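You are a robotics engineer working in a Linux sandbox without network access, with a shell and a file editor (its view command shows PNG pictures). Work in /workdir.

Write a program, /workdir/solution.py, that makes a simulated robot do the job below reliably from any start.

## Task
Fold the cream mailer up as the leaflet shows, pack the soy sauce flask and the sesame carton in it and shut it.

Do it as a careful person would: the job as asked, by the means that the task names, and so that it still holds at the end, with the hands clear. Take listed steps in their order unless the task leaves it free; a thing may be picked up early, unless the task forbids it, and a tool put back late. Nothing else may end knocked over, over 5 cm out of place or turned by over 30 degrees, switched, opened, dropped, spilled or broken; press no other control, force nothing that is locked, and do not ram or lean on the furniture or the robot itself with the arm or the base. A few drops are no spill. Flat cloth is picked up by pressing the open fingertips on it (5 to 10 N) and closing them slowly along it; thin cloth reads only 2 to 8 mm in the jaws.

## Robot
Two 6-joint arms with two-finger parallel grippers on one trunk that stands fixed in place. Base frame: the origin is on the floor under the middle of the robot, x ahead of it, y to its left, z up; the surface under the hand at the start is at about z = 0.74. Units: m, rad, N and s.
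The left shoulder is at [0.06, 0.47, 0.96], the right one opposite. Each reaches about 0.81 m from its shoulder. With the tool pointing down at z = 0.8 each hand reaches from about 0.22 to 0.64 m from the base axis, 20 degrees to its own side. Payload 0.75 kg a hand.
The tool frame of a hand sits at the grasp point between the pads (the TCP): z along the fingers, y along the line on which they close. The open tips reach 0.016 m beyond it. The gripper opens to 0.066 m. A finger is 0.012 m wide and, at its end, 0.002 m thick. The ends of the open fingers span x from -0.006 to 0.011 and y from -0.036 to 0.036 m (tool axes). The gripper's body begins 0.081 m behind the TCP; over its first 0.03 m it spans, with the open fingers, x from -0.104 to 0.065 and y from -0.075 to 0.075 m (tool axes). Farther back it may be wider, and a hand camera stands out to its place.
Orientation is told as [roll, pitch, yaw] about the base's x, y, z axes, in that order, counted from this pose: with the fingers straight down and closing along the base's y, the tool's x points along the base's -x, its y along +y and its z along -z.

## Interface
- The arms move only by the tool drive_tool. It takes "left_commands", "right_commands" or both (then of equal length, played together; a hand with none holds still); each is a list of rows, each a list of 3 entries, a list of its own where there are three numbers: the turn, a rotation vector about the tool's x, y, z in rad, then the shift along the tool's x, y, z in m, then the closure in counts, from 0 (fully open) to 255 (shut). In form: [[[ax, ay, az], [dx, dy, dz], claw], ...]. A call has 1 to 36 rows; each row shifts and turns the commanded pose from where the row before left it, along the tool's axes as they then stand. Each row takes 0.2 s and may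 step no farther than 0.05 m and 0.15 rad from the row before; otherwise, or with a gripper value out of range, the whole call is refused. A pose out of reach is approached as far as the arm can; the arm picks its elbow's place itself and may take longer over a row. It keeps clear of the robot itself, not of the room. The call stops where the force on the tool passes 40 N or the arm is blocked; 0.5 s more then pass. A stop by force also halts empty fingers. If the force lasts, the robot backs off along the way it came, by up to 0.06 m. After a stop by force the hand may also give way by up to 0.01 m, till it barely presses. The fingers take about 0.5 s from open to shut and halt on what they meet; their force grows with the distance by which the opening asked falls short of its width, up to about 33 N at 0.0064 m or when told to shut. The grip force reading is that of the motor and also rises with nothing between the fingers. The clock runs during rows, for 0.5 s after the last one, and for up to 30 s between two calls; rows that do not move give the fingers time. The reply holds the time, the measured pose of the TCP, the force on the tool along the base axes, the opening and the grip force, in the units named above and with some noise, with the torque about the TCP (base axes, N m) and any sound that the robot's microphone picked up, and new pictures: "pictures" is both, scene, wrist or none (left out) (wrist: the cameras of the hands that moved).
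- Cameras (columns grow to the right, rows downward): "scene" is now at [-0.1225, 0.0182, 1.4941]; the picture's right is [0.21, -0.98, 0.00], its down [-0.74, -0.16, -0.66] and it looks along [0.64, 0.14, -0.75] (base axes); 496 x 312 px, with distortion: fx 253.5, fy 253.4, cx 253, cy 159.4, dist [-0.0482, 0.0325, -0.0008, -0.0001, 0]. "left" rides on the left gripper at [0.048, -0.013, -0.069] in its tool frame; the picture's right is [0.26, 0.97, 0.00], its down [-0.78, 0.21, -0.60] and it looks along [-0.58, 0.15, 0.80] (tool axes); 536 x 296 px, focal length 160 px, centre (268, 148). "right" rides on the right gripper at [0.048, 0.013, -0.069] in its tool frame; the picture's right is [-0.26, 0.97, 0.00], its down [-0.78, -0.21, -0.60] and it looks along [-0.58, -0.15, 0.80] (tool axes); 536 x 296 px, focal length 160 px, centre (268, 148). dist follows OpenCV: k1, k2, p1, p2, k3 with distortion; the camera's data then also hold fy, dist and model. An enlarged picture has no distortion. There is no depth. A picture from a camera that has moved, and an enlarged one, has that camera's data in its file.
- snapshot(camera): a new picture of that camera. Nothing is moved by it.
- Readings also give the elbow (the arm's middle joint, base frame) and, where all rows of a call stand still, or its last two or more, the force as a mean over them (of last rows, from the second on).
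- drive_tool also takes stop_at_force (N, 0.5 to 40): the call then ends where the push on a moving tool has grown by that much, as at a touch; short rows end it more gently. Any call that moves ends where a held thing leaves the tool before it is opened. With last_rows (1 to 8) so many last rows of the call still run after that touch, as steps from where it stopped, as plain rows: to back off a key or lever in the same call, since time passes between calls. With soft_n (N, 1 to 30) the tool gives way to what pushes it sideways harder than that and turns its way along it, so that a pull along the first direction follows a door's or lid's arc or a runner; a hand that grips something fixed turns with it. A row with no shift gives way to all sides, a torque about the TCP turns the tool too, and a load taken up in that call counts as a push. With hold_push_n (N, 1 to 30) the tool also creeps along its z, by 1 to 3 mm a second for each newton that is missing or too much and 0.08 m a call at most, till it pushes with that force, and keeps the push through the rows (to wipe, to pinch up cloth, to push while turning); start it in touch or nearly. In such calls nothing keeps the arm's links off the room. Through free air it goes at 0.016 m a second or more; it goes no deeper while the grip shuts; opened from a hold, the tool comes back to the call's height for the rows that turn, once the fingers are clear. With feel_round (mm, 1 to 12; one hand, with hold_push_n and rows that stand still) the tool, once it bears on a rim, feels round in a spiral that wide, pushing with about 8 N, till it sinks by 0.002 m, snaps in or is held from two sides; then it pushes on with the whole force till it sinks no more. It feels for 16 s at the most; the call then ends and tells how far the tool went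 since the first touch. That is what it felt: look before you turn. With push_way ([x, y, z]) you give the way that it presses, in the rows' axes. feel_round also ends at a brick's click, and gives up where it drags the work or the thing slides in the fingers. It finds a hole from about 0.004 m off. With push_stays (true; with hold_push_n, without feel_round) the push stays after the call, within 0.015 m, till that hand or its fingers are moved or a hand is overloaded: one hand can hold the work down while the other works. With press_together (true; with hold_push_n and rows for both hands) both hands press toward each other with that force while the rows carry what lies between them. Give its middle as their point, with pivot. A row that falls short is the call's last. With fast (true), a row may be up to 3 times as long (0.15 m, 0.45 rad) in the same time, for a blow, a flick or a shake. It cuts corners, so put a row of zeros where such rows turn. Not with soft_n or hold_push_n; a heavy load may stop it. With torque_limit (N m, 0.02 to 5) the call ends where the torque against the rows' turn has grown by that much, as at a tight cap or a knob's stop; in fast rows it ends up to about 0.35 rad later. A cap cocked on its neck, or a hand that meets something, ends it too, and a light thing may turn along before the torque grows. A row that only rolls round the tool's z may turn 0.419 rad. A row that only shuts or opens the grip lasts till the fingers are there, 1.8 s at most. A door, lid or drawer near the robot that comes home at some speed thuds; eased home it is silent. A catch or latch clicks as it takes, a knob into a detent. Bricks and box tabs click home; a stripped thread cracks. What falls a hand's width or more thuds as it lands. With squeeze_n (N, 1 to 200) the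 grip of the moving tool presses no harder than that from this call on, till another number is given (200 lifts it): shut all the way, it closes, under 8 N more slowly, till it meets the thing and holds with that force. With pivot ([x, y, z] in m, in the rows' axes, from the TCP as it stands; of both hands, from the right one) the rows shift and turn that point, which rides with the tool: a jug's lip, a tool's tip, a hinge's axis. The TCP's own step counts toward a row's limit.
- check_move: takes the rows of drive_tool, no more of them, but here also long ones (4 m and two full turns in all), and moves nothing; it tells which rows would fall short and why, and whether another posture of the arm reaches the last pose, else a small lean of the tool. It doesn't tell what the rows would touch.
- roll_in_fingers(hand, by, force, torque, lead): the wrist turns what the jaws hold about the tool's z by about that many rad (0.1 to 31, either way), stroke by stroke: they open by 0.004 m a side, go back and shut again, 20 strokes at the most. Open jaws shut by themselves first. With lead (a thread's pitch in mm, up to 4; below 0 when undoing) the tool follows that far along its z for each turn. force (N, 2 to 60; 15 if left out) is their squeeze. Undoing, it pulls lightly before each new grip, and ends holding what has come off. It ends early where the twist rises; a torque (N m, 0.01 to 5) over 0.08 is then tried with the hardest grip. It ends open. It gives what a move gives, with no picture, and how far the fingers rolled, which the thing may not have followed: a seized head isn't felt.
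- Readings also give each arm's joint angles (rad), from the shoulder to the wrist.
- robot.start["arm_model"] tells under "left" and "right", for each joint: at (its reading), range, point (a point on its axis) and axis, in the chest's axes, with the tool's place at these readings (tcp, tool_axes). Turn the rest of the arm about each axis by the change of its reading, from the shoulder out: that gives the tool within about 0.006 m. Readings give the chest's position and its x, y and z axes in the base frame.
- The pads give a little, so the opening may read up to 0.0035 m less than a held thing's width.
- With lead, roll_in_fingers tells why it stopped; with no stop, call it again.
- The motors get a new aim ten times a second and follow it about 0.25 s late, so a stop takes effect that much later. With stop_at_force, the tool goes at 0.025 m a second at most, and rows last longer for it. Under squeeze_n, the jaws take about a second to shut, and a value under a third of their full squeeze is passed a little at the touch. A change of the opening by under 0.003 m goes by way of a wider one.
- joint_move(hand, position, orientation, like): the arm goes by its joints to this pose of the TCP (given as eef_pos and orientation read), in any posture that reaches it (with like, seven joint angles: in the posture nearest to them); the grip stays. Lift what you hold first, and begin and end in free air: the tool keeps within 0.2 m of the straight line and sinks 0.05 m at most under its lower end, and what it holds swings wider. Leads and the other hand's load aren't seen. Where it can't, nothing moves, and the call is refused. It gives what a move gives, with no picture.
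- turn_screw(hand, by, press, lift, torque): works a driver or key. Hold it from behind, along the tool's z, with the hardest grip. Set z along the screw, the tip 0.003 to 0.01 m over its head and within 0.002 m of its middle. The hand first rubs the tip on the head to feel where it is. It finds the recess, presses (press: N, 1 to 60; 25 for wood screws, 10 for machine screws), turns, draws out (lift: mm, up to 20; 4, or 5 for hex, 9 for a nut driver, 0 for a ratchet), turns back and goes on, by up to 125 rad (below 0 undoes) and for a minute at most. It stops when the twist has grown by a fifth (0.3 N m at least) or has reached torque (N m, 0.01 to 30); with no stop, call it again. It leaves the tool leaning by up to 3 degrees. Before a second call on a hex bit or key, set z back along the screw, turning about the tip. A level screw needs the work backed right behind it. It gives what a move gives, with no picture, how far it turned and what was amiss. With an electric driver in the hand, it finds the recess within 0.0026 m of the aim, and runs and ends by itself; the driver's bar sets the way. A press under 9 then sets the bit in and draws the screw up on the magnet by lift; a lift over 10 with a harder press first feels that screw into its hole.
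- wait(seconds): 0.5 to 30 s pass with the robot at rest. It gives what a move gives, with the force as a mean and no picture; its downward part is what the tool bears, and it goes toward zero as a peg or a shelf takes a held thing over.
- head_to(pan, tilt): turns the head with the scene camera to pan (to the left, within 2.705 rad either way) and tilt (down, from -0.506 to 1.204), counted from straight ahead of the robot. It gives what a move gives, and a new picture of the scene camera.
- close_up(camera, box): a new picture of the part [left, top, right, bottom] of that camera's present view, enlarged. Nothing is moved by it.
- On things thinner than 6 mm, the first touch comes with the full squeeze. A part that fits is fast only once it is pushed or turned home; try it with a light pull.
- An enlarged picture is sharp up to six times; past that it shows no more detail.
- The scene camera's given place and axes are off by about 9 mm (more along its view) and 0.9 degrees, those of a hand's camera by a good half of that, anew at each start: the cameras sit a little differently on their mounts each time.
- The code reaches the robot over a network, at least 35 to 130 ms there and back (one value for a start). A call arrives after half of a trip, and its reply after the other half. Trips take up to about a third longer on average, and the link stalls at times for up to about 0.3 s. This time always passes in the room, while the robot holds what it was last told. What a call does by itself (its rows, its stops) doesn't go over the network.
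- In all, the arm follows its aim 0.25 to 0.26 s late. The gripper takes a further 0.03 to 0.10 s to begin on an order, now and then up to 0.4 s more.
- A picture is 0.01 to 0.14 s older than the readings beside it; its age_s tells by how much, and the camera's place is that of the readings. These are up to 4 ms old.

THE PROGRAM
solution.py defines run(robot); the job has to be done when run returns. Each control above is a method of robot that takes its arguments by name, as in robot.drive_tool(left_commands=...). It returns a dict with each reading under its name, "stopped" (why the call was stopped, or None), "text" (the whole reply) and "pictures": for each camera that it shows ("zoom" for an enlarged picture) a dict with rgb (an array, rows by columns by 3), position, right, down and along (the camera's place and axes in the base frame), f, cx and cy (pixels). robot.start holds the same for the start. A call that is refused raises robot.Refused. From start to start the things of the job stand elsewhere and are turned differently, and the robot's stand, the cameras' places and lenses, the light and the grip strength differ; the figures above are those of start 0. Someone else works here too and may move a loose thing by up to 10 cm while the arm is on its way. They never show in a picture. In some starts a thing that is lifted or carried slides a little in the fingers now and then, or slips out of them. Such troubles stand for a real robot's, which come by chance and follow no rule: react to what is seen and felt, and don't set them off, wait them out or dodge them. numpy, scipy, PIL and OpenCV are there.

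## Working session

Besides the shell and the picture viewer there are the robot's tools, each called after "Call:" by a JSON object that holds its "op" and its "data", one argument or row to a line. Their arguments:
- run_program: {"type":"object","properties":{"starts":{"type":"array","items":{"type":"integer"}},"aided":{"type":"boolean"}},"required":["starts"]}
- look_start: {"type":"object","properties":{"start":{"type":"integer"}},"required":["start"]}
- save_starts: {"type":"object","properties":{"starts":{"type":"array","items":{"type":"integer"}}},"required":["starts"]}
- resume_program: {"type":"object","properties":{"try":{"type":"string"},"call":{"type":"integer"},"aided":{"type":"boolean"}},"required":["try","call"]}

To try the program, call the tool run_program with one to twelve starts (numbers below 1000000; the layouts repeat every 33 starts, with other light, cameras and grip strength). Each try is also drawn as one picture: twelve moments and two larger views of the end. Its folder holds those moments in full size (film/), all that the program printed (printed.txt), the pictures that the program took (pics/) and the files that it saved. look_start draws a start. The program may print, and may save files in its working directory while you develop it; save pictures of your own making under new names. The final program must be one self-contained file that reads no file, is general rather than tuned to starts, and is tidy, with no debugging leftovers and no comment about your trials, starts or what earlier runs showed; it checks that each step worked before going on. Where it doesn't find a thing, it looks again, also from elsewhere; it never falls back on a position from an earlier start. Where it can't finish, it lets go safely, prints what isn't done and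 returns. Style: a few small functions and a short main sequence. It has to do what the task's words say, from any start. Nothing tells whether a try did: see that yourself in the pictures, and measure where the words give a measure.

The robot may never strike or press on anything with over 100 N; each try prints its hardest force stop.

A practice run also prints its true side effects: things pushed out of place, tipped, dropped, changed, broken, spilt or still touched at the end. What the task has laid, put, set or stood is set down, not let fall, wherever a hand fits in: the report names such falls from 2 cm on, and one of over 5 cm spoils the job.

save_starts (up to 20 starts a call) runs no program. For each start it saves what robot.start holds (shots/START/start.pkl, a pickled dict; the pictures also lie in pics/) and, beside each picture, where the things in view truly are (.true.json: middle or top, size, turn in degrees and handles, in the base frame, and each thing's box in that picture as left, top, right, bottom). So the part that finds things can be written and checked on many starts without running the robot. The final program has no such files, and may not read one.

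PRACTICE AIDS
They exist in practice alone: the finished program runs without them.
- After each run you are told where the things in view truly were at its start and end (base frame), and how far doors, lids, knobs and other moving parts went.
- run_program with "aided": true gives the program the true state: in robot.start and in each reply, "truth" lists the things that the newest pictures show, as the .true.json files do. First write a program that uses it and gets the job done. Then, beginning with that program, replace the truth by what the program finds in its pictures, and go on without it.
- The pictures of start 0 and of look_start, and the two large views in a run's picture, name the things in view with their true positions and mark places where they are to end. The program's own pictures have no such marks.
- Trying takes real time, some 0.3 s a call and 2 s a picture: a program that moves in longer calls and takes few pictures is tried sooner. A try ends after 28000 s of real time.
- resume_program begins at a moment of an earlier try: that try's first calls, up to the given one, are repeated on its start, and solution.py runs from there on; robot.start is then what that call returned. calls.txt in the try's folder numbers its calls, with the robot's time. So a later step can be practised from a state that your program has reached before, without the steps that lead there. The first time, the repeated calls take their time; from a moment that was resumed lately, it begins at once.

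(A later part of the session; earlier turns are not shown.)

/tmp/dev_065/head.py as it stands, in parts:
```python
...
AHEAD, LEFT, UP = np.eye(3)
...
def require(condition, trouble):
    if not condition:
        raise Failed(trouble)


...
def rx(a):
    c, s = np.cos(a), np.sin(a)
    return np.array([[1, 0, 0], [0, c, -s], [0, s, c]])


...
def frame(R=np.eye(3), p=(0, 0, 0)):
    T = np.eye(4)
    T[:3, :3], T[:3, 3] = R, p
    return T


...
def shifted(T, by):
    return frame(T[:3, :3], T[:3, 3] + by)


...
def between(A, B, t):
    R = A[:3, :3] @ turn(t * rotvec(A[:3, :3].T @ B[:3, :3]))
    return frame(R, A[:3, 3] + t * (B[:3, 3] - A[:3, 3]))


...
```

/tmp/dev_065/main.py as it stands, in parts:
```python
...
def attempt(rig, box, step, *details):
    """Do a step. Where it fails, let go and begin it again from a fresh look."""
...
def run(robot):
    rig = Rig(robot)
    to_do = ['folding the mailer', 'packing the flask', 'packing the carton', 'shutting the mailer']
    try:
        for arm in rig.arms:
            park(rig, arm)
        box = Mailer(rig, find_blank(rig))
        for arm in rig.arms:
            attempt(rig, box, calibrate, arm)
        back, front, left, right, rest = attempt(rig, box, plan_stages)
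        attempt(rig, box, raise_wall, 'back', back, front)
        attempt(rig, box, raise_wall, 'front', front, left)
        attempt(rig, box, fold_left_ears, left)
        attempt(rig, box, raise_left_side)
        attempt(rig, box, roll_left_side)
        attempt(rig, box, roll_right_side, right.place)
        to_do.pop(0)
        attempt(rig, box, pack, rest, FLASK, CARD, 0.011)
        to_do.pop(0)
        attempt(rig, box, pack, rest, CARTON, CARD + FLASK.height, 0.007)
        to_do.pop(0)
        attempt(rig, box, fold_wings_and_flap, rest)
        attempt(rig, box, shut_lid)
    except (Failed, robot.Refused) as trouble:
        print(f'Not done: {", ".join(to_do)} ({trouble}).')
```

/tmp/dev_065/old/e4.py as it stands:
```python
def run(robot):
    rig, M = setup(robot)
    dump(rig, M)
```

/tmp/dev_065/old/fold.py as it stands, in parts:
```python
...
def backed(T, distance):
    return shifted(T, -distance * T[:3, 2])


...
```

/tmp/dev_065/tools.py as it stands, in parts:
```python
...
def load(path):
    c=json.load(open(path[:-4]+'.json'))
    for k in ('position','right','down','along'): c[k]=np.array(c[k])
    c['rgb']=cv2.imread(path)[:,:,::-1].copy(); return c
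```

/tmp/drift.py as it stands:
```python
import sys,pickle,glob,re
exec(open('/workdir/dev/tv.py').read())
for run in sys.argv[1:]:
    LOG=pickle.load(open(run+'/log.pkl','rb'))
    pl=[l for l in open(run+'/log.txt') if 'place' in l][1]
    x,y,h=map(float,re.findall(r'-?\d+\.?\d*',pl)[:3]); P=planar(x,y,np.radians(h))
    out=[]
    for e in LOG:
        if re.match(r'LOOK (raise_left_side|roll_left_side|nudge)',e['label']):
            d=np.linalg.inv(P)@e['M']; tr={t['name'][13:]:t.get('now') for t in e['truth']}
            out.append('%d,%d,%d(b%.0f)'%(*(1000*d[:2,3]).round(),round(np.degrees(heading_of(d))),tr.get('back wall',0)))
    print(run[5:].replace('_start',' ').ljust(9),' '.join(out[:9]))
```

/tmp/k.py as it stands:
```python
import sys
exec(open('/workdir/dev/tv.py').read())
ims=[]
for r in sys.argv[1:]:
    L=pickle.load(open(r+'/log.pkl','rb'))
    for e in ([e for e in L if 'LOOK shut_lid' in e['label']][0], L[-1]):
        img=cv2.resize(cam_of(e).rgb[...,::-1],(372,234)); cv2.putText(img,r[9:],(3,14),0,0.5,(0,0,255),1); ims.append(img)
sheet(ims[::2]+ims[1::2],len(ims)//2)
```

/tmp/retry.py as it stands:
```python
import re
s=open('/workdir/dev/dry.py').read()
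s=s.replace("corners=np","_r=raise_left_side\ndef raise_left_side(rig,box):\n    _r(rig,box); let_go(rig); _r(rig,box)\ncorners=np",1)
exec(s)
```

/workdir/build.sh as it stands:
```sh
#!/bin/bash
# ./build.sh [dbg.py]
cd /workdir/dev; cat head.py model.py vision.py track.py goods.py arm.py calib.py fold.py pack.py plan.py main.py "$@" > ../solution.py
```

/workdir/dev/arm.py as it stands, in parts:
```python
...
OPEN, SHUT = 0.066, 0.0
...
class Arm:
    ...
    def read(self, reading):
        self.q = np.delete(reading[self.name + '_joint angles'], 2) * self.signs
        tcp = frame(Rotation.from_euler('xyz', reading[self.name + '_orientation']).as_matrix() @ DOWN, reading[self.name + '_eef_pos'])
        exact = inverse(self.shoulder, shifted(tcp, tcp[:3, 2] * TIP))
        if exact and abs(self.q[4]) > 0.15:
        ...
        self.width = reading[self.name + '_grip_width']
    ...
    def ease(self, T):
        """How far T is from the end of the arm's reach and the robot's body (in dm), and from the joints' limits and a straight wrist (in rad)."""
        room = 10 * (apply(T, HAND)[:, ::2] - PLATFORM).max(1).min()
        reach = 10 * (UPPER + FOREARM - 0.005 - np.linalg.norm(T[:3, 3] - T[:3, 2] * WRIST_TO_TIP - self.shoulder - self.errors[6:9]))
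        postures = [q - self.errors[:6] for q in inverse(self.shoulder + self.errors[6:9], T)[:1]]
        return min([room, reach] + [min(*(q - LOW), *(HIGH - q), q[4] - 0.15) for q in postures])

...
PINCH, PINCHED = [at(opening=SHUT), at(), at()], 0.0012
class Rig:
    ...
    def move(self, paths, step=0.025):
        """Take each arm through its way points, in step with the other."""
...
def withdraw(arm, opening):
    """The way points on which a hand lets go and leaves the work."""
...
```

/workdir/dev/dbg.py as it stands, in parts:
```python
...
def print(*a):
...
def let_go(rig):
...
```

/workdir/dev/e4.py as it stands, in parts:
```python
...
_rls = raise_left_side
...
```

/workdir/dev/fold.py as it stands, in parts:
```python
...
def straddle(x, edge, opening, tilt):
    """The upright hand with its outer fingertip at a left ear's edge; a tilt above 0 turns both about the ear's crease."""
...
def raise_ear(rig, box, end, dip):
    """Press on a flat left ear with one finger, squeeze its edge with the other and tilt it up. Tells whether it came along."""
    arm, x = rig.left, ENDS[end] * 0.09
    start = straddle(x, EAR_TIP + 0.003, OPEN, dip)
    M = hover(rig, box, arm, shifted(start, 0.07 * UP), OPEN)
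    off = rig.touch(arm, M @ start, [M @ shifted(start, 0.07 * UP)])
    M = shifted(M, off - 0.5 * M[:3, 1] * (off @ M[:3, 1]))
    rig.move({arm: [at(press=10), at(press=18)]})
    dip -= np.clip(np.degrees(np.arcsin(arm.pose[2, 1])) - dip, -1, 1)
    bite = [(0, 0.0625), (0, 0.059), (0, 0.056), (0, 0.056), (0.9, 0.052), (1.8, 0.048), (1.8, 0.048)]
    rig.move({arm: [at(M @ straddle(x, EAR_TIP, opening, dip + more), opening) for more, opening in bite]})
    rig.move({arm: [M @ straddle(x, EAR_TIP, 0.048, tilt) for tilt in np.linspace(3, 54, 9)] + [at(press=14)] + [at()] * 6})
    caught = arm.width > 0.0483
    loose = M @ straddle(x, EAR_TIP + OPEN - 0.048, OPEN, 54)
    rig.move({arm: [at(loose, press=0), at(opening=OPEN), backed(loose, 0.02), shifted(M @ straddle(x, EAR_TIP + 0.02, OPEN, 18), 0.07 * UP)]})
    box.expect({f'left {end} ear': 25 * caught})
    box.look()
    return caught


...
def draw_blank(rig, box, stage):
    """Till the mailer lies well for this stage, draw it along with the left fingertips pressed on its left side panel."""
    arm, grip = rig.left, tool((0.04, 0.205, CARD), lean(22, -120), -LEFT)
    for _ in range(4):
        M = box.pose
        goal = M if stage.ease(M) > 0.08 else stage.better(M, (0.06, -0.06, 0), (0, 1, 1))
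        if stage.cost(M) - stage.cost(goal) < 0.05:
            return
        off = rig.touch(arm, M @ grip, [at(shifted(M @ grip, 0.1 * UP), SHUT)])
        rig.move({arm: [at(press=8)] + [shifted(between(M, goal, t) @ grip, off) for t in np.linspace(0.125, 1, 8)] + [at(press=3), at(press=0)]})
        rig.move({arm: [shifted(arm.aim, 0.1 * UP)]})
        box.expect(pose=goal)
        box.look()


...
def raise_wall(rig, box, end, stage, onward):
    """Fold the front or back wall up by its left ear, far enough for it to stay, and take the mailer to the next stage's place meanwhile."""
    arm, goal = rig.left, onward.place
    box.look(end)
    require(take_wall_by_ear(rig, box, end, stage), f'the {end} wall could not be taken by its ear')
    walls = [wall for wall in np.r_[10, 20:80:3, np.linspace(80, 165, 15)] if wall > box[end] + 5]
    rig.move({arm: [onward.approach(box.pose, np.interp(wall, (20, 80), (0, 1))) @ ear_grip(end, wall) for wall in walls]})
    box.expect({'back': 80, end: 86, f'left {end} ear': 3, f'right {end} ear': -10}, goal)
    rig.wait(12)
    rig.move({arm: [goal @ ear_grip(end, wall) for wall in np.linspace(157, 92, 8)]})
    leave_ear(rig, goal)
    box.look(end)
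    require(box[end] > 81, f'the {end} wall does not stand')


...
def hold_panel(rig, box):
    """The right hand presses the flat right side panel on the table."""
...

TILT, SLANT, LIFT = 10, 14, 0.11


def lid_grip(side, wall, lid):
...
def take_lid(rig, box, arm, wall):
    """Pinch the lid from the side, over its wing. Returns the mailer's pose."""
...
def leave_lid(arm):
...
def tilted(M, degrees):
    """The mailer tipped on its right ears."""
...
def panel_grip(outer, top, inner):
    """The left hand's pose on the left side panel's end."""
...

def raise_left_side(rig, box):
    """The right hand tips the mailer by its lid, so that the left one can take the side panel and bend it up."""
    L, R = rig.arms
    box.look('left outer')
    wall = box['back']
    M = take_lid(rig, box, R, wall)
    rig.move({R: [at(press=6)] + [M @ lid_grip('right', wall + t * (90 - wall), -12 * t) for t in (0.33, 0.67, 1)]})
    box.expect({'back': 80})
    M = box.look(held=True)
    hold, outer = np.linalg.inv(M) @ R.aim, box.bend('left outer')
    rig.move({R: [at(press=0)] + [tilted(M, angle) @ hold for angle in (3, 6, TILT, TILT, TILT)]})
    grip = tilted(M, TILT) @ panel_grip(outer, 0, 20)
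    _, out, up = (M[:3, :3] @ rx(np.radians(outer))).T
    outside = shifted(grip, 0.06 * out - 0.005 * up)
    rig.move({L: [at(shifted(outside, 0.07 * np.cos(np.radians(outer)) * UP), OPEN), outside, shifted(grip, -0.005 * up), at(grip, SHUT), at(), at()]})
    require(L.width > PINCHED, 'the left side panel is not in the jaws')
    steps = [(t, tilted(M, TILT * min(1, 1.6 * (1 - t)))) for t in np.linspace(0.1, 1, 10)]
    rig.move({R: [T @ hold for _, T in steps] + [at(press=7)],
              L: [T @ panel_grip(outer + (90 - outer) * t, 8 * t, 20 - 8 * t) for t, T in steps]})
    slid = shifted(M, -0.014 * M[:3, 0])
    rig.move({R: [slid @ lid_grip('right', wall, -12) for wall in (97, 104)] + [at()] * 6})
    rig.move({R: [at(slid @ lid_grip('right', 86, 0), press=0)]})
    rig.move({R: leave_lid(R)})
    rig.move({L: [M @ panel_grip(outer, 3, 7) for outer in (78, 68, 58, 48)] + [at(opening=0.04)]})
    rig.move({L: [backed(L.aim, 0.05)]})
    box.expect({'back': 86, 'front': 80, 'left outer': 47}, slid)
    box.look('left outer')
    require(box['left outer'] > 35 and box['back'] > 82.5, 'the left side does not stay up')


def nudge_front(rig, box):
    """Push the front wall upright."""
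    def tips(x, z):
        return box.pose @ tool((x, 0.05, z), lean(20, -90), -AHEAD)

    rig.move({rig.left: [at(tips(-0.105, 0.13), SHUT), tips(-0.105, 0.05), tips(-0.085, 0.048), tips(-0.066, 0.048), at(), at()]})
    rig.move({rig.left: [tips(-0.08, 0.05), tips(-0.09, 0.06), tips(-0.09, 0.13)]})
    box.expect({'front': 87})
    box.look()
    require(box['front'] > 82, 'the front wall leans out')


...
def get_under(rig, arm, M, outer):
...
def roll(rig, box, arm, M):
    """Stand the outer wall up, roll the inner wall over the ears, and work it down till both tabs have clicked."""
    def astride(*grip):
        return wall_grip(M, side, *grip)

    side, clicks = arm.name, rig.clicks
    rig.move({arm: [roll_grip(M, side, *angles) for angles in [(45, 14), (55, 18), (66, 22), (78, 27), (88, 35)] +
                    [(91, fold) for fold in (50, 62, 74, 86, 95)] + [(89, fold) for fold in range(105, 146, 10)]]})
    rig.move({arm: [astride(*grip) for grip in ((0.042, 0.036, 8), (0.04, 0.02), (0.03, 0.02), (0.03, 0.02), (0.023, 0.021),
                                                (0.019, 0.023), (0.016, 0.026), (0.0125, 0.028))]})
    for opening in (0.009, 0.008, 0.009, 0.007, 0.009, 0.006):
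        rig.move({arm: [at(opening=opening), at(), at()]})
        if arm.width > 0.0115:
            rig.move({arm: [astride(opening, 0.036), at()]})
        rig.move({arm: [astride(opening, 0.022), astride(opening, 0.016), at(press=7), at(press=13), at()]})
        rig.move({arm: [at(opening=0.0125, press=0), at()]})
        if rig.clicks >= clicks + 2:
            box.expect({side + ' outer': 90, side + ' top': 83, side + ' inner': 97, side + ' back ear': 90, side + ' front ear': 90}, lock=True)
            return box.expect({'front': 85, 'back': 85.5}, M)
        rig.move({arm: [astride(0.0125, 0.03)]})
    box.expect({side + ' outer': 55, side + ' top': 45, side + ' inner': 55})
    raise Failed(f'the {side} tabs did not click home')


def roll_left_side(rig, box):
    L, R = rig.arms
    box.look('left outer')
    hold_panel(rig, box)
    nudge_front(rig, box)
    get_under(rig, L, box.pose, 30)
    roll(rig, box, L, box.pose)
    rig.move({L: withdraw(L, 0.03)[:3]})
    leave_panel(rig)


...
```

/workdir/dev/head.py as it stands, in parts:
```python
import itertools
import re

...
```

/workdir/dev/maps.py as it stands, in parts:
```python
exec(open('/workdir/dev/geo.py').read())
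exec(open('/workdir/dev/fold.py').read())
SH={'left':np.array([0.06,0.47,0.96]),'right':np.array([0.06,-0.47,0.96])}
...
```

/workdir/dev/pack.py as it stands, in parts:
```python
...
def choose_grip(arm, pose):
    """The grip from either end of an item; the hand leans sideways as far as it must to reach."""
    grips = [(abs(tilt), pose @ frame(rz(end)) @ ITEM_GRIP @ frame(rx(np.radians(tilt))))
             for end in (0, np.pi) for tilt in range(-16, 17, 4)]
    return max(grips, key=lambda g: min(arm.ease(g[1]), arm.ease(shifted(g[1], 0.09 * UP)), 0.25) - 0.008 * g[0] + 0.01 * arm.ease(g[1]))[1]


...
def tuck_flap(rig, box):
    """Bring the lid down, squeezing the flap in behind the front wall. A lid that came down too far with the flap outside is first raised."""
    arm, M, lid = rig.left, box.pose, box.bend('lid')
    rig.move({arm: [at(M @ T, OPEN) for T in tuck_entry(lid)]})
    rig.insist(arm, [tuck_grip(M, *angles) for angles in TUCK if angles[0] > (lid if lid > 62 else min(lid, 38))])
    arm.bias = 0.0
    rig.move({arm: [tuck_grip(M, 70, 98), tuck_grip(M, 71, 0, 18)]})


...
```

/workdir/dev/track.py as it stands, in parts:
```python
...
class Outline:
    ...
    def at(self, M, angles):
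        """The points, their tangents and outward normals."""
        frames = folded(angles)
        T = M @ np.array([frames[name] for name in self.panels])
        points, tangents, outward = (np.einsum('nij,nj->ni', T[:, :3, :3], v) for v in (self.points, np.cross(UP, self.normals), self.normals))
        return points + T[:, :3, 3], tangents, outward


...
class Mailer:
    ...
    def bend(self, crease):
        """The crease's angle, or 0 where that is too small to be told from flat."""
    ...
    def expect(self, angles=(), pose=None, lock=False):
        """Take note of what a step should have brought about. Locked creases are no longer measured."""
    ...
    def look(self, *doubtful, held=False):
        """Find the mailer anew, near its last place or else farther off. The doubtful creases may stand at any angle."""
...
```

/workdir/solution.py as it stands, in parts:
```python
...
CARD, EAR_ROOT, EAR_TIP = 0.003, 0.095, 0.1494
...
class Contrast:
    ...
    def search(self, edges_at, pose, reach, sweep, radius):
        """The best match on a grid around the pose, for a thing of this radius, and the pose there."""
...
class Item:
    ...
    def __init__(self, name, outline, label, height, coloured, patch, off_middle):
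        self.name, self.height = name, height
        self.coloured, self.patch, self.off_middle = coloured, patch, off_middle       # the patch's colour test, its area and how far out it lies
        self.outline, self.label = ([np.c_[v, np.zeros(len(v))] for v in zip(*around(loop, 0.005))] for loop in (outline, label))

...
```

```bash
cd /workdir; export OMP_NUM_THREADS=1; cp -r dev /tmp/dev_070
python3 - <<'E'
s=open('dev/fold.py').read()
a=s.index('def raise_left_side'); b=s.index('def nudge_front')
new='''def take_panel(rig, M, outer):
    """Come in along the left side panel of the tipped mailer, and pinch its end."""
    grip = tilted(M, TILT) @ panel_grip(outer, 0, 20)
    _, out, up = (M[:3, :3] @ rx(np.radians(outer))).T
    outside = shifted(grip, 0.06 * out - 0.005 * up)
    rig.move({rig.left: [at(shifted(outside, 0.07 * up[2] * UP), OPEN), outside, shifted(grip, -0.005 * up), at(grip, SHUT), at(), at()]})
    require(rig.left.width > PINCHED, 'the left side panel is not in the jaws')


def raise_left_side(rig, box, goal):
    """The right hand tips the mailer by its lid, so that the left one can take the side panel. Both set it down at the goal, bending that panel up."""
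    L, R = rig.arms
    box.look('left outer')
    wall = box['back']
    M = take_lid(rig, box, R, wall)
    rig.move({R: [at(press=6)] + [M @ lid_grip('right', wall + t * (90 - wall), -12 * t) for t in (0.33, 0.67, 1)]})
    box.expect({'back': 80})
    M = box.look(held=True)
    hold, outer = np.linalg.inv(M) @ R.aim, box.bend('left outer')
    rig.move({R: [at(press=0)] + [tilted(M, angle) @ hold for angle in (3, 6, TILT, TILT, TILT)]})
    take_panel(rig, M, outer)
    ahead = shifted(goal, SPRING * goal[:3, 0])
    steps = [(t, tilted(between(M, ahead, t), TILT * min(1, 1.6 * (1 - t)))) for t in np.linspace(0.1, 1, 10)]
    rig.move({R: [T @ hold for _, T in steps] + [at(press=7)],
              L: [T @ panel_grip(outer + (90 - outer) * t, 8 * t, 20 - 8 * t) for t, T in steps]})
    box.expect({'back': 86, 'front': 80, 'left outer': 47}, goal)
    rig.move({R: [goal @ lid_grip('right', wall, -12) for wall in (97, 104)] + [at()] * 6})
    rig.move({R: [at(goal @ lid_grip('right', 86, 0), press=0)]})
    rig.move({R: leave_lid(R)})
    rig.move({L: [ahead @ panel_grip(outer, 3, 7) for outer in (78, 68, 58, 48)] + [at(opening=0.04)]})
    rig.move({L: [backed(L.aim, 0.05)]})
    box.look('left outer')
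    require(box['left outer'] > 35 and box['back'] > 82.5, 'the left side does not stay up')


'''
s=s[:a]+new+s[b:]
s=s.replace("TILT, SLANT, LIFT = 10, 14, 0.11\n","TILT, SLANT, LIFT = 10, 14, 0.11\nSPRING = 0.014      # tipped by its lid, the mailer slides this far to the front as its back wall springs back\n")
open('dev/fold.py','w').write(s)
s=open('dev/main.py').read()
s=s.replace("attempt(rig, box, raise_left_side)","attempt(rig, box, raise_left_side, left.place)")
open('dev/main.py','w').write(s)
s=open('dev/e4.py').read()
s=s.replace("def raise_left_side(rig, box):\n    _rls(rig, box)","def raise_left_side(rig, box, goal):\n    _rls(rig, box, goal)")
open('dev/e4.py','w').write(s)
s=open('/tmp/retry.py').read()
s=s.replace("def raise_left_side(rig,box):\\n    _r(rig,box); let_go(rig); _r(rig,box)","def raise_left_side(rig,box,g):\\n    _r(rig,box,g); let_go(rig); _r(rig,box,g)")
open('/tmp/retry.py','w').write(s)
E
./build.sh; python3 /tmp/retry.py 10 5 6 2>&1 | cut -c1-250; python3 - <<'E'
import pickle,numpy as np
for n in range(20):
    s=pickle.load(open(f'/workdir/shots/{n}/start.pkl','rb')); print(n,int(abs(s['left_eef_pos'][0])*1e4)%4,end=' | ')
E
```

```text
== 10  430,180,-14 e0.32 c43  390,180,-13 e0.21 c49  355,115,13 e0.19 c71  grip tilt 0 e0.70  grip tilt 0 e0.76 least [(np.float64(0.13), 'put'), (np.float64(0.17), 'raise_ear'), (np.float64(0.2), 'roll')]  time 462
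== 5  443,230,-14 e0.29 c16  372,203,-16 e0.19 c16  355,115,13 e0.19 c40  grip tilt 0 e0.48  grip tilt 0 e0.71 least [(np.float64(0.13), 'put'), (np.float64(0.17), 'roll'), (np.float64(0.17), 'roll_left_side')]  time 469
== 6  430,180,-14 e0.32 c24  390,183,-13 e0.20 c17  355,115,13 e0.19 c50  grip tilt 0 e0.59  grip tilt 0 e0.82 least [(np.float64(0.13), 'put'), (np.float64(0.2), 'roll'), (np.float64(0.21), 'tuck_flap')]  time 458
!! near soy sauce flask roll
0 1 | 1 2 | 2 3 | 3 2 | 4 3 | 5 3 | 6 1 | 7 1 | 8 1 | 9 3 | 10 0 | 11 2 | 12 0 | 13 2 | 14 1 | 15 2 | 16 1 | 17 2 | 18 0 | 19 0 | 
```

```bash
cd /workdir; ./build.sh dbg.py e4.py
```

```text
(no output)
```

Call:
{"op": "run_program", "data": {
  "starts": [5,6,2,19],
  "aided": true
}}

```text
start 5: the program ran to its end; ended at 715 s after 396 calls; force stops 0; side effects: none; picture: runs/071_start5/film.png
truly, at the start (base frame, m): cream mailer middle [0.373, 0.225, 0.741], turned -75.0 degrees; soy sauce flask middle [0.447, -0.108, 0.759], turned -126.0 degrees; cream mailer inside top [0.376, 0.226, 0.743], turned -75.0 degrees; sesame carton middle [0.395, -0.178, 0.758], turned -133.0 degrees; yellow board middle [0.419, -0.14, 0.744], turned -129.0 degrees; cream mailer right inner wall middle [0.427, 0.027, 0.741], turned to 0.0 degrees (shut 90.0, open 0.0); cream mailer right wall top middle [0.417, 0.062, 0.741], turned to 0.0 degrees (shut 90.0, open 0.0); cream mailer right front ear middle [0.317, 0.084, 0.741], turned to -0.0 degrees (shut 90.0, open 0.0); cream mailer right outer wall middle [0.407, 0.098, 0.741], turned to -0.0 degrees (shut 90.0, open 0.0); cream mailer front wall middle [0.284, 0.201, 0.741], turned to 0.0 degrees (shut 90.0, open 0.0); cream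 mailer back wall middle [0.462, 0.25, 0.741], turned to -0.0 degrees (shut 90.0, open 0.0); cream mailer left outer wall middle [0.338, 0.352, 0.741], turned to -0.0 degrees (shut 90.0, open 0.0); cream mailer left front ear middle [0.253, 0.318, 0.741], turned to -0.0 degrees (shut 90.0, open 0.0); cream mailer right back ear middle [0.493, 0.132, 0.741], turned to 0.0 degrees (shut 90.0, open 0.0); cream mailer left back ear middle [0.428, 0.366, 0.741], turned to 0.0 degrees (shut 90.0, open 0.0); cream mailer left wall top middle [0.328, 0.388, 0.741], turned to 0.0 degrees (shut 90.0, open 0.0)
truly, at the end (base frame, m): cream mailer middle [0.349, 0.113, 0.741], turned -78.0 degrees; soy sauce flask middle [0.352, 0.116, 0.754], turned 12.0 degrees; cream mailer left wall top middle [0.329, 0.206, 0.809], turned to 80.9 degrees (shut 90.0, open 0.0); cream mailer left outer wall middle [0.328, 0.209, 0.775], turned to 89.7 degrees (shut 90.0, open 0.0); cream mailer left inner wall middle [0.33, 0.202, 0.777], turned to 98.4 degrees (shut 90.0, open 0.0); cream mailer left lid wing middle [0.332, 0.196, 0.781], turned to 94.3 degrees (shut 90.0, open 0.0); cream mailer left front ear middle [0.294, 0.198, 0.776], turned to 89.5 degrees (shut 90.0, open 0.0); cream mailer lid middle [0.349, 0.113, 0.806], turned to 91.2 degrees (shut 90.0, open 0.0); cream mailer back wall middle [0.406, 0.125, 0.775], turned to 91.1 degrees (shut 90.0, open 0.0); cream mailer tuck flap middle [0.294, 0.101, 0.774], turned to 88.3 degrees (shut 90.0, open 0.0); cream mailer front wall middle [0.289, 0.1, 0.775], turned to 84.6 degrees (shut 90.0, open 0.0); yellow board middle [0.42, -0.153, 0.744], turned -128.0 degrees
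truly, parts that move: cream mailer right inner wall turns from 90 (shut) to 0 (open) degrees: 0 at the start, 0 to 109.8 on the way, 89 at the end; cream mailer right wall top turns from 90 (shut) to 0 (open) degrees: 0 at the start, -0.5 to 91.4 on the way, 90.4 at the end; cream mailer right front ear turns from 90 (shut) to 0 (open) degrees: -0 at the start, -18.3 to 146.8 on the way, 89.5 at the end; cream mailer right outer wall turns from 90 (shut) to 0 (open) degrees: -0 at the start, -1.5 to 90.4 on the way, 89.6 at the end; cream mailer front wall turns from 90 (shut) to 0 (open) degrees: 0 at the start, -0.5 to 144.5 on the way, 84.6 at the end; cream mailer back wall turns from 90 (shut) to 0 (open) degrees: -0 at the start, -0.1 to 144.9 on the way, 91.1 at the end; cream mailer left outer wall turns from 90 (shut) to 0 (open) degrees: -0 at the start, -0 to 90.4 on the way, 89.7 at the end; cream mailer left front ear turns from 90 (shut) to 0 (open) degrees: -0 at the start, -17.7 to 161.5 on the way, 89.5 at the end
22 raise_left_side: injected
90 fold_wings_and_flap: injected
101 shut_lid: injected

start 6: the program ran to its end; ended at 713 s after 374 calls; force stops 0; side effects: none; picture: runs/071_start6/film.png
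truly, at the start (base frame, m): cream mailer middle [0.353, 0.266, 0.741], turned -65.0 degrees; soy sauce flask middle [0.357, -0.133, 0.759], turned -113.0 degrees; cream mailer inside top [0.357, 0.268, 0.743], turned -65.0 degrees; sesame carton middle [0.323, -0.212, 0.758], turned -120.0 degrees; cream mailer back wall middle [0.437, 0.305, 0.741], turned to -0.0 degrees (shut 90.0, open 0.0); cream mailer left back ear middle [0.384, 0.414, 0.741], turned to 0.0 degrees (shut 90.0, open 0.0); cream mailer left outer wall middle [0.297, 0.385, 0.741], turned to -0.0 degrees (shut 90.0, open 0.0); cream mailer left wall top middle [0.282, 0.419, 0.741], turned to 0.0 degrees (shut 90.0, open 0.0); cream mailer lid middle [0.52, 0.344, 0.741], turned to -0.0 degrees (shut 90.0, open 0.0); cream mailer left lid wing middle [0.472, 0.445, 0.741], turned to 0.0 degrees (shut 90.0, open 0.0); cream mailer front wall middle [0.27, 0.227, 0.741], turned to 0.0 degrees (shut 90.0, open 0.0); cream mailer left front ear middle [0.219, 0.337, 0.741], turned to -0.0 degrees (shut 90.0, open 0.0); cream mailer left inner wall middle [0.266, 0.452, 0.741], turned to 0.0 degrees (shut 90.0, open 0.0); cream mailer right back ear middle [0.487, 0.195, 0.741], turned to 0.0 degrees (shut 90.0, open 0.0); cream mailer right front ear middle [0.322, 0.117, 0.741], turned to -0.0 degrees (shut 90.0, open 0.0); yellow board middle [0.338, -0.17, 0.744], turned -116.0 degrees
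truly, at the end (base frame, m): cream mailer middle [0.339, 0.117, 0.741], turned -78.0 degrees; cream mailer left wall top middle [0.319, 0.21, 0.809], turned to 84.5 degrees (shut 90.0, open 0.0); cream mailer left outer wall middle [0.318, 0.213, 0.775], turned to 89.6 degrees (shut 90.0, open 0.0); cream mailer left inner wall middle [0.32, 0.206, 0.776], turned to 94.8 degrees (shut 90.0, open 0.0); cream mailer left front ear middle [0.284, 0.202, 0.776], turned to 89.5 degrees (shut 90.0, open 0.0); cream mailer left lid wing middle [0.323, 0.197, 0.782], turned to 101.2 degrees (shut 90.0, open 0.0); yellow board middle [0.338, -0.17, 0.744], turned -116.0 degrees; cream mailer lid middle [0.34, 0.117, 0.806], turned to 91.2 degrees (shut 90.0, open 0.0); cream mailer back wall middle [0.396, 0.129, 0.775], turned to 91.1 degrees (shut 90.0, open 0.0); cream mailer tuck flap middle [0.284, 0.105, 0.774], turned to 88.3 degrees (shut 90.0, open 0.0); cream mailer front wall middle [0.279, 0.103, 0.775], turned to 84.9 degrees (shut 90.0, open 0.0)
truly, parts that move: cream mailer back wall turns from 90 (shut) to 0 (open) degrees: -0 at the start, -0 to 147.3 on the way, 91.1 at the end; cream mailer left back ear turns from 90 (shut) to 0 (open) degrees: 0 at the start, -26 to 151.3 on the way, 89.5 at the end; cream mailer left outer wall turns from 90 (shut) to 0 (open) degrees: -0 at the start, -0 to 90.3 on the way, 89.6 at the end; cream mailer left wall top turns from 90 (shut) to 0 (open) degrees: 0 at the start, -0.1 to 98.3 on the way, 84.5 at the end; cream mailer lid turns from 90 (shut) to 0 (open) degrees: -0 at the start, -3 to 91.2 on the way, 91.2 at the end; cream mailer left lid wing turns from 90 (shut) to 0 (open) degrees: 0 at the start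, -15.3 to 172 on the way, 101.2 at the end; cream mailer front wall turns from 90 (shut) to 0 (open) degrees: 0 at the start, 0 to 146.7 on the way, 84.9 at the end; cream mailer left front ear turns from 90 (shut) to 0 (open) degrees: -0 at the start, -23 to 155.8 on the way, 89.5 at the end
22 raise_left_side: injected
82 fold_wings_and_flap: injected
93 shut_lid: injected

start 2: the program ran to its end; ended at 716 s after 390 calls; force stops 0; side effects: none; picture: runs/071_start2/film.png
truly, at the start (base frame, m): cream mailer middle [0.372, 0.175, 0.741], turned -62.0 degrees; soy sauce flask middle [0.397, -0.285, 0.759], turned 99.0 degrees; cream mailer inside top [0.376, 0.177, 0.743], turned -62.0 degrees; sesame carton middle [0.385, -0.199, 0.758], turned 92.0 degrees; cream mailer front wall middle [0.291, 0.132, 0.741], turned to 0.0 degrees (shut 90.0, open 0.0); yellow board middle [0.394, -0.242, 0.744], turned 96.0 degrees; cream mailer right front ear middle [0.348, 0.025, 0.741], turned to -0.0 degrees (shut 90.0, open 0.0); cream mailer right outer wall middle [0.434, 0.058, 0.741], turned to -0.0 degrees (shut 90.0, open 0.0); cream mailer right inner wall middle [0.468, -0.006, 0.741], turned to 0.0 degrees (shut 90.0, open 0.0); cream mailer right wall top middle [0.451, 0.026, 0.741], turned to 0.0 degrees (shut 90.0, open 0.0); cream mailer left front ear middle [0.235, 0.239, 0.741], turned to -0.0 degrees (shut 90.0, open 0.0); cream mailer back wall middle [0.454, 0.218, 0.741], turned to -0.0 degrees (shut 90.0, open 0.0); cream mailer left outer wall middle [0.31, 0.292, 0.741], turned to -0.0 degrees (shut 90.0, open 0.0); cream mailer right back ear middle [0.509, 0.11, 0.741], turned to 0.0 degrees (shut 90.0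, open 0.0); cream mailer left wall top middle [0.293, 0.324, 0.741], turned to 0.0 degrees (shut 90.0, open 0.0); cream mailer left back ear middle [0.396, 0.325, 0.741], turned to 0.0 degrees (shut 90.0, open 0.0)
truly, at the end (base frame, m): cream mailer middle [0.358, 0.098, 0.741], turned -78.0 degrees; soy sauce flask middle [0.362, 0.096, 0.754], turned 13.0 degrees; sesame carton middle [0.365, 0.096, 0.775], turned 14.0 degrees; cream mailer left wall top middle [0.338, 0.191, 0.809], turned to 81.6 degrees (shut 90.0, open 0.0); cream mailer left outer wall middle [0.338, 0.195, 0.775], turned to 89.6 degrees (shut 90.0, open 0.0); cream mailer left inner wall middle [0.339, 0.188, 0.777], turned to 97.7 degrees (shut 90.0, open 0.0); cream mailer left front ear middle [0.303, 0.184, 0.776], turned to 89.5 degrees (shut 90.0, open 0.0); cream mailer left lid wing middle [0.342, 0.179, 0.782], turned to 101.1 degrees (shut 90.0, open 0.0); yellow board middle [0.394, -0.242, 0.744], turned 96.0 degrees; cream mailer lid middle [0.359, 0.098, 0.806], turned to 91.6 degrees (shut 90.0, open 0.0); cream mailer back wall middle [0.415, 0.11, 0.775], turned to 90.7 degrees (shut 90.0, open 0.0); cream mailer tuck flap middle [0.303, 0.087, 0.774], turned to 87.9 degrees (shut 90.0, open 0.0); cream mailer front wall middle [0.297, 0.086, 0.775], turned to 84.6 degrees (shut 90.0, open 0.0)
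truly, parts that move: cream mailer front wall turns from 90 (shut) to 0 (open) degrees: 0 at the start, -0.2 to 146.9 on the way, 84.6 at the end; cream mailer right front ear turns from 90 (shut) to 0 (open) degrees: -0 at the start, -24.8 to 145.7 on the way, 89.5 at the end; cream mailer right outer wall turns from 90 (shut) to 0 (open) degrees: -0 at the start, -0.1 to 90.4 on the way, 89.6 at the end; cream mailer right inner wall turns from 90 (shut) to 0 (open) degrees: 0 at the start, -0.2 to 109.8 on the way, 88.9 at the end; cream mailer right wall top turns from 90 (shut) to 0 (open) degrees: 0 at the start, -0.5 to 91.6 on the way, 90.5 at the end; cream mailer left front ear turns from 90 (shut) to 0 (open) degrees: -0 at the start, -24.2 to 157.7 on the way, 89.5 at the end; cream mailer back wall turns from 90 (shut) to 0 (open) degrees: -0 at the start, -0 to 147.1 on the way, 90.7 at the end; cream mailer left outer wall turns from 90 (shut) to 0 (open) degrees: -0 at the start, -0 to 90.4 on the way, 89.6 at the end
24 raise_left_side: injected
88 fold_wings_and_flap: injected
99 shut_lid: injected

start 19: the program ran to its end; ended at 739 s after 388 calls; force stops 1, the hardest at 40 N; side effects: none; picture: runs/071_start19/film.png
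truly, at the start (base frame, m): cream mailer middle [0.28, 0.176, 0.741], turned -103.0 degrees; soy sauce flask middle [0.383, -0.254, 0.759], turned 119.0 degrees; cream mailer inside top [0.283, 0.175, 0.743], turned -103.0 degrees; sesame carton middle [0.342, -0.177, 0.758], turned 112.0 degrees; cream mailer back wall middle [0.37, 0.156, 0.741], turned to -0.0 degrees (shut 90.0, open 0.0); cream mailer left back ear middle [0.395, 0.274, 0.741], turned to 0.0 degrees (shut 90.0, open 0.0); cream mailer lid middle [0.459, 0.135, 0.741], turned to -0.0 degrees (shut 90.0, open 0.0); cream mailer left lid wing middle [0.484, 0.245, 0.741], turned to 0.0 degrees (shut 90.0, open 0.0); cream mailer left outer wall middle [0.309, 0.305, 0.741], turned to -0.0 degrees (shut 90.0, open 0.0); cream mailer right back ear middle [0.342, 0.038, 0.741], turned to 0.0 degrees (shut 90.0, open 0.0); yellow board middle [0.366, -0.214, 0.744], turned 116.0 degrees; cream mailer left wall top middle [0.317, 0.341, 0.741], turned to 0.0 degrees (shut 90.0, open 0.0); cream mailer right lid wing middle [0.434, 0.026, 0.741], turned to 0.0 degrees (shut 90.0, open 0.0); cream mailer tuck flap middle [0.544, 0.116, 0.741], turned to 0.0 degrees (shut 90.0, open 0.0); cream mailer front wall middle [0.19, 0.196, 0.741], turned to 0.0 degrees (shut 90.0, open 0.0); cream mailer right outer wall middle [0.25, 0.047, 0.741], turned to -0.0 degrees (shut 90.0, open 0.0)
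truly, at the end (base frame, m): cream mailer middle [0.328, 0.1, 0.741], turned -77.0 degrees; soy sauce flask middle [0.332, 0.101, 0.754], turned 11.0 degrees; cream mailer inside top [0.332, 0.101, 0.743], turned -77.0 degrees; sesame carton middle [0.335, 0.099, 0.775], turned 12.0 degrees; cream mailer left wall top middle [0.307, 0.193, 0.809], turned to 85.0 degrees (shut 90.0, open 0.0); cream mailer left outer wall middle [0.306, 0.196, 0.775], turned to 89.6 degrees (shut 90.0, open 0.0); cream mailer left back ear middle [0.338, 0.2, 0.773], turned to 89.5 degrees (shut 90.0, open 0.0); cream mailer left inner wall middle [0.308, 0.189, 0.776], turned to 94.4 degrees (shut 90.0, open 0.0); cream mailer left front ear middle [0.272, 0.185, 0.776], turned to 89.5 degrees (shut 90.0, open 0.0); cream mailer left lid wing middle [0.311, 0.18, 0.782], turned to 101.3 degrees (shut 90.0, open 0.0); yellow board middle [0.366, -0.214, 0.744], turned 116.0 degrees; cream mailer lid middle [0.328, 0.1, 0.806], turned to 91.2 degrees (shut 90.0, open 0.0); cream mailer back wall middle [0.385, 0.112, 0.775], turned to 91.1 degrees (shut 90.0, open 0.0); cream mailer tuck flap middle [0.273, 0.087, 0.774], turned to 88.3 degrees (shut 90.0, open 0.0); cream mailer front wall middle [0.267, 0.086, 0.775], turned to 85.0 degrees (shut 90.0, open 0.0)
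truly, parts that move: cream mailer back wall turns from 90 (shut) to 0 (open) degrees: -0 at the start, -0 to 146.9 on the way, 91.1 at the end; cream mailer left back ear turns from 90 (shut) to 0 (open) degrees: 0 at the start, -24.7 to 152.6 on the way, 89.5 at the end; cream mailer lid turns from 90 (shut) to 0 (open) degrees: -0 at the start, -2.7 to 91.2 on the way, 91.2 at the end; cream mailer left lid wing turns from 90 (shut) to 0 (open) degrees: 0 at the start, -22.2 to 172 on the way, 101.3 at the end; cream mailer left outer wall turns from 90 (shut) to 0 (open) degrees: -0 at the start, -0.2 to 90.4 on the way, 89.6 at the end; cream mailer right back ear turns from 90 (shut) to 0 (open) degrees: 0 at the start, -25.7 to 144.1 on the way, 89.5 at the end; cream mailer left wall top turns from 90 (shut) to 0 (open) degrees: 0 at the start, 0 to 98.8 on the way, 85 at the end; cream mailer right lid wing turns from 90 (shut) to 0 (open) degrees: 0 at the start, 0 to 172 on the way, 103.2 at the end
11 raise_wall: a move was stopped: stopped in row 5 (left hand): the force on the tool passed its limit at 40 N (
26 raise_left_side: injected
86 fold_wings_and_flap: injected
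97 shut_lid: injected
```

```bash
cd /workdir; export OMP_NUM_THREADS=1; python3 /tmp/drift.py runs/071*; python3 /tmp/k.py runs/071_start5 runs/071_start6 runs/071_start2 runs/071_start19
```

```text
071 19    9,1,5(b72) 10,1,4(b78) -7,-5,-2(b0) -7,-5,-2(b85) -8,-5,-2(b82) -1,-4,-2(b0) -1,-4,-2(b0) 1,-1,-2(b0)
071 2     11,-2,6(b71) 12,-1,5(b80) -1,-2,-1(b0) -1,-2,-1(b86) -3,-3,-1(b82) 7,0,-1(b0) 7,0,-1(b0) 9,2,-1(b0)
071 5     5,-1,3(b72) 6,0,2(b78) -3,-4,-1(b0) -3,-4,-1(b85) -5,-5,-2(b81) -1,-4,-1(b0) -1,-4,-1(b0) 1,-3,-2(b0)
071 6     9,-1,4(b72) 10,0,3(b78) -5,-6,-1(b0) -5,-6,-1(b86) -6,-6,-1(b82) -1,-1,-1(b0) 0,-1,-1(b0) 1,0,-1(b0)
```

View /tmp/a.png

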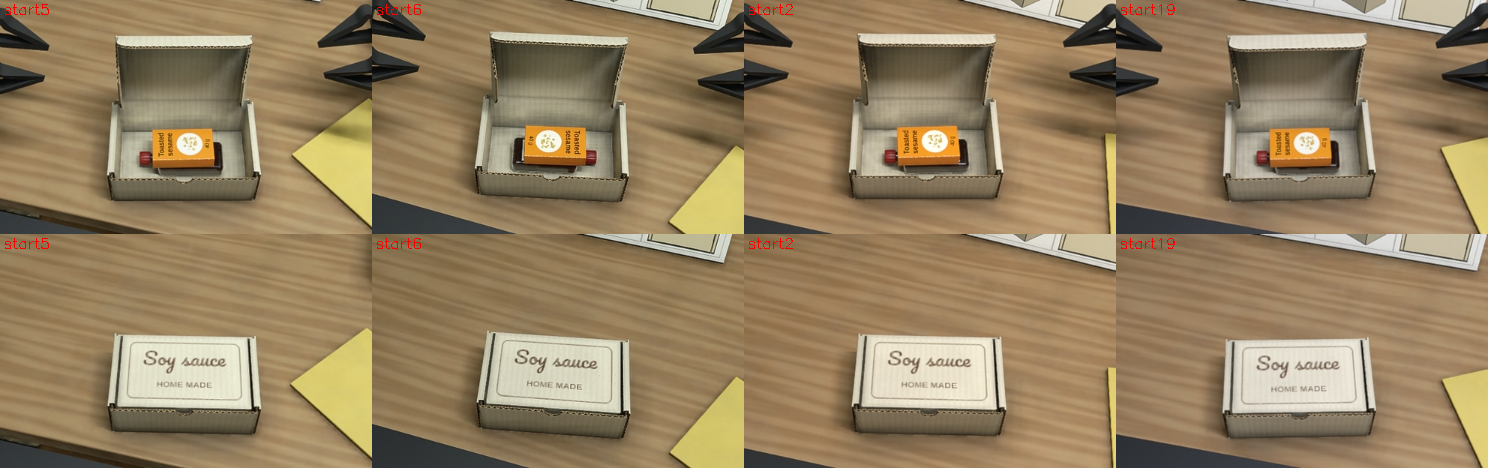

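View /workdir/runs/071_start6/film.png

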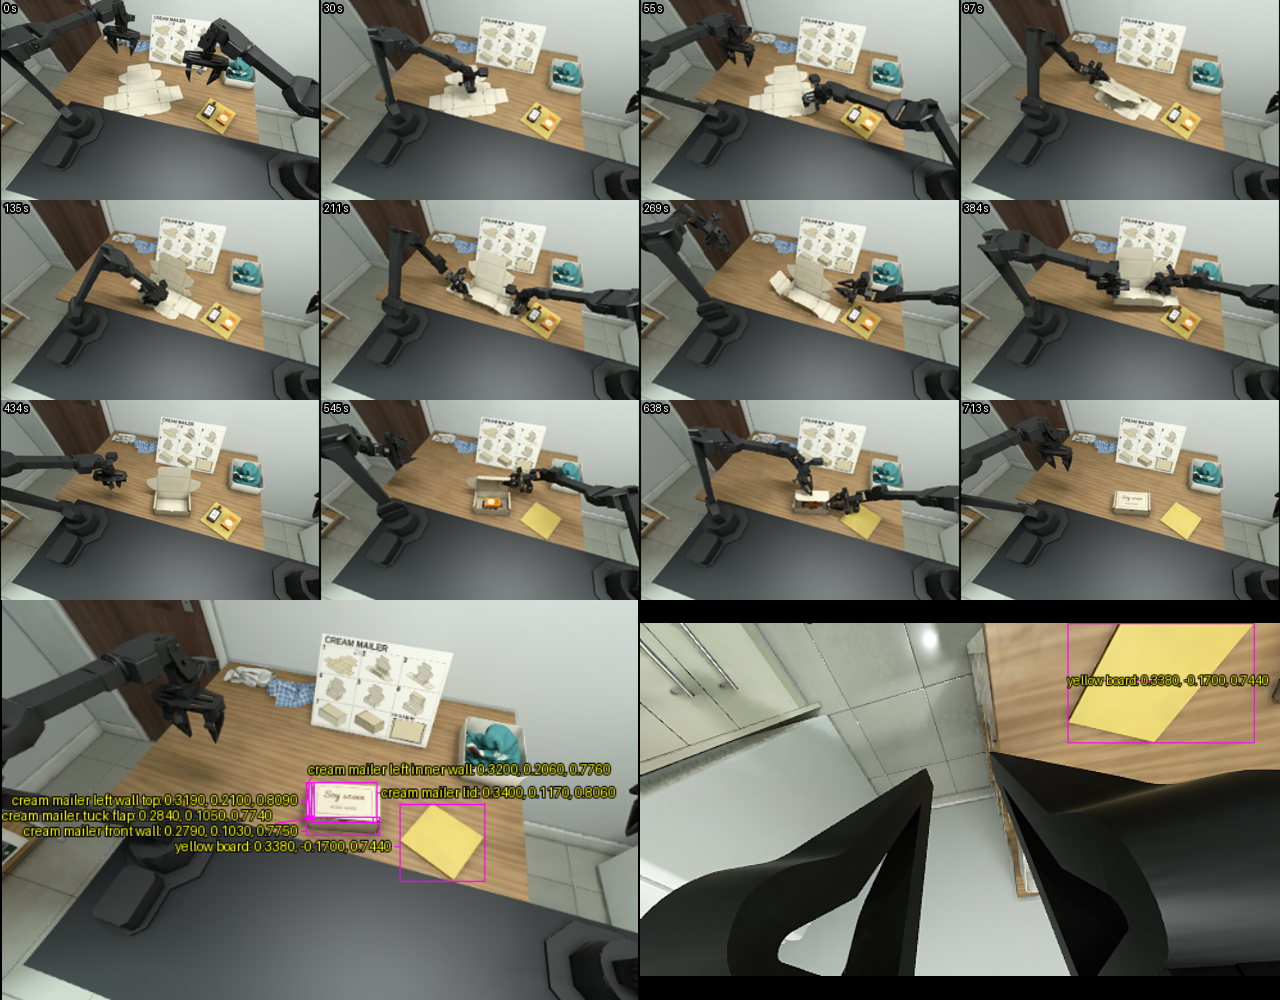

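```bash
cd /workdir; export OMP_NUM_THREADS=1; ./build.sh; wc solution.py; python3 -m pyflakes solution.py 2>&1 | head; python3 - <<'E'
import ast,re,collections
src=open('/workdir/solution.py').read(); t=ast.parse(src)
names=collections.Counter(re.findall(r'[A-Za-z_]\w*',src))
for n in ast.walk(t):
    if isinstance(n,(ast.FunctionDef,ast.ClassDef)) and names[n.name]<2 and not n.name.startswith('__'): print('unused def',n.name)
    if isinstance(n,ast.Name) and isinstance(n.ctx,ast.Store) and names[n.id]<2: print('unused',n.id,n.lineno)
for f in ast.walk(t):
    if isinstance(f,ast.FunctionDef):
        loads={n.id for n in ast.walk(f) if isinstance(n,ast.Name) and isinstance(n.ctx,ast.Load)}
        st={n.id for n in ast.walk(f) if isinstance(n,ast.Name) and isinstance(n.ctx,ast.Store)}|{a.arg for a in f.args.args}
        u=st-loads-{'_','self'}
        if u: print(f.name,u)
print(sorted(((f.end_lineno-f.lineno+1,f.name) for f in ast.walk(t) if isinstance(f,ast.FunctionDef)),reverse=True)[:8])
print([ (i+1,len(l)) for i,l in enumerate(src.splitlines()) if len(l)>140])
print([l for l in src.splitlines() if re.search(r'\bprint\(|open\(|pickle|truth|start\b.*#|trial',l)])
E
```

```text
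 1564  9489 73108 solution.py
python3.13: No module named pyflakes
roll_left_side {'R'}
[(25, 'run'), (24, 'raise_left_side'), (24, 'make_panels'), (22, 'roll'), (22, 'calibrate'), (19, 'play'), (19, 'fold_right_ears'), (19, 'fit_rim')]
[(328, 143), (462, 146), (627, 147), (925, 143), (966, 146), (984, 141), (1098, 151), (1179, 145), (1412, 142)]
["            print(f'{step.__name__}: {trouble}')", '        print(f\'Not done: {", ".join(to_do)} ({trouble}).\')']
```

```bash
cd /workdir; export OMP_NUM_THREADS=1
python3 - <<'E'
def sub(f,old,new):
    s=open('dev/'+f).read(); assert s.count(old)==1,(f,old); open('dev/'+f,'w').write(s.replace(old,new))
sub('head.py','import itertools\n','''"""Folds the cream mailer, packs the soy sauce flask and the sesame carton in it and shuts it.

A model of the blank, with an angle for each crease, is fitted to the pictures before and after each step.
All moves of the hands are given in that model's frame."""
import itertools
''')
sub('fold.py','''def roll_left_side(rig, box):
    L, R = rig.arms
    box.look('left outer')
    hold_panel(rig, box)
    nudge_front(rig, box)
    get_under(rig, L, box.pose, 30)
    roll(rig, box, L, box.pose)
    rig.move({L: withdraw(L, 0.03)[:3]})
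''','''def roll_left_side(rig, box):
    arm = rig.left
    box.look('left outer')
    hold_panel(rig, box)
    nudge_front(rig, box)
    get_under(rig, arm, box.pose, 30)
    roll(rig, box, arm, box.pose)
    rig.move({arm: withdraw(arm, 0.03)[:3]})
''')
sub('track.py','''        points, tangents, outward = (np.einsum('nij,nj->ni', T[:, :3, :3], v) for v in (self.points, np.cross(UP, self.normals), self.normals))
''','''        flat = self.points, np.cross(UP, self.normals), self.normals
        points, tangents, outward = (np.einsum('nij,nj->ni', T[:, :3, :3], v) for v in flat)
''')
sub('goods.py','''        self.coloured, self.patch, self.off_middle = coloured, patch, off_middle       # the patch's colour test, its area and how far out it lies
''','''        self.coloured, self.patch = coloured, patch     # the patch's colour test and its area
        self.off_middle = off_middle                    # how far from the middle the patch may lie
''')
sub('arm.py','''"""How far T is from the end of the arm's reach and the robot's body (in dm), and from the joints' limits and a straight wrist (in rad)."""''',
 '''"""The least margin of T: to full stretch and the robot's body (in dm), to the joints' limits and a straight wrist (in rad)."""''')
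sub('fold.py','''    rig.move({arm: [at(loose, press=0), at(opening=OPEN), backed(loose, 0.02), shifted(M @ straddle(x, EAR_TIP + 0.02, OPEN, 18), 0.07 * UP)]})
''','''    above = shifted(M @ straddle(x, EAR_TIP + 0.02, OPEN, 18), 0.07 * UP)
    rig.move({arm: [at(loose, press=0), at(opening=OPEN), backed(loose, 0.02), above]})
''')
sub('fold.py','''        rig.move({arm: [at(press=8)] + [shifted(between(M, goal, t) @ grip, off) for t in np.linspace(0.125, 1, 8)] + [at(press=3), at(press=0)]})
''','''        way = [shifted(between(M, goal, t) @ grip, off) for t in np.linspace(0.125, 1, 8)]
        rig.move({arm: [at(press=8), *way, at(press=3), at(press=0)]})
''')
sub('fold.py','''"""Fold the front or back wall up by its left ear, far enough for it to stay, and take the mailer to the next stage's place meanwhile."""''',
 '''"""Fold the front or back wall up by its left ear, far enough for it to stay, while taking the mailer to the next stage's place."""''')
sub('fold.py','''"""The right hand tips the mailer by its lid, so that the left one can take the side panel. Both set it down at the goal, bending that panel up."""''',
 '''"""The right hand tips the mailer by its lid for the left one to take the side panel, which is bent up as both set it down."""''')
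sub('fold.py','''            box.expect({side + ' outer': 90, side + ' top': 83, side + ' inner': 97, side + ' back ear': 90, side + ' front ear': 90}, lock=True)
''','''            latched = {'outer': 90, 'top': 83, 'inner': 97, 'back ear': 90, 'front ear': 90}
            box.expect({f'{side} {name}': angle for name, angle in latched.items()}, lock=True)
''')
sub('pack.py','''"""Bring the lid down, squeezing the flap in behind the front wall. A lid that came down too far with the flap outside is first raised."""''',
 '''"""Bring the lid down, squeezing the flap in behind the front wall. A lid that is low with the flap outside is first raised."""''')
sub('pack.py','''    return max(grips, key=lambda g: min(arm.ease(g[1]), arm.ease(shifted(g[1], 0.09 * UP)), 0.25) - 0.008 * g[0] + 0.01 * arm.ease(g[1]))[1]
''','''    merits = [min(arm.ease(T), arm.ease(shifted(T, 0.09 * UP)), 0.25) - 0.008 * tilt + 0.01 * arm.ease(T) for tilt, T in grips]
    return grips[np.argmax(merits)][1]
''')
E
./build.sh; awk 'length>140{print FILENAME": "FNR": "length}' solution.py; python3 dev/dry.py 0 13 2>&1 | cut -c1-250; ./build.sh dbg.py
```

```text
== 0  430,180,-14 e0.32 c26  390,180,-13 e0.21 c22  355,115,13 e0.19 c44  366,148,32 e0.17 c10  grip tilt 0 e0.55  grip tilt 0 e0.64 least [(np.float64(0.13), 'put'), (np.float64(0.18), 'draw_blank'), (np.float64(0.18), 'raise_ear')]  time 426
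== 13  430,180,-14 e0.32 c78  390,180,-13 e0.21 c73  355,115,13 e0.19 c80  332,249,-4 e0.16 c-7  grip tilt 0 e0.66  grip tilt 0 e0.53 least [(np.float64(0.13), 'put'), (np.float64(0.16), 'take_ear'), (np.float64(0.2), 'roll')]  time 429
```

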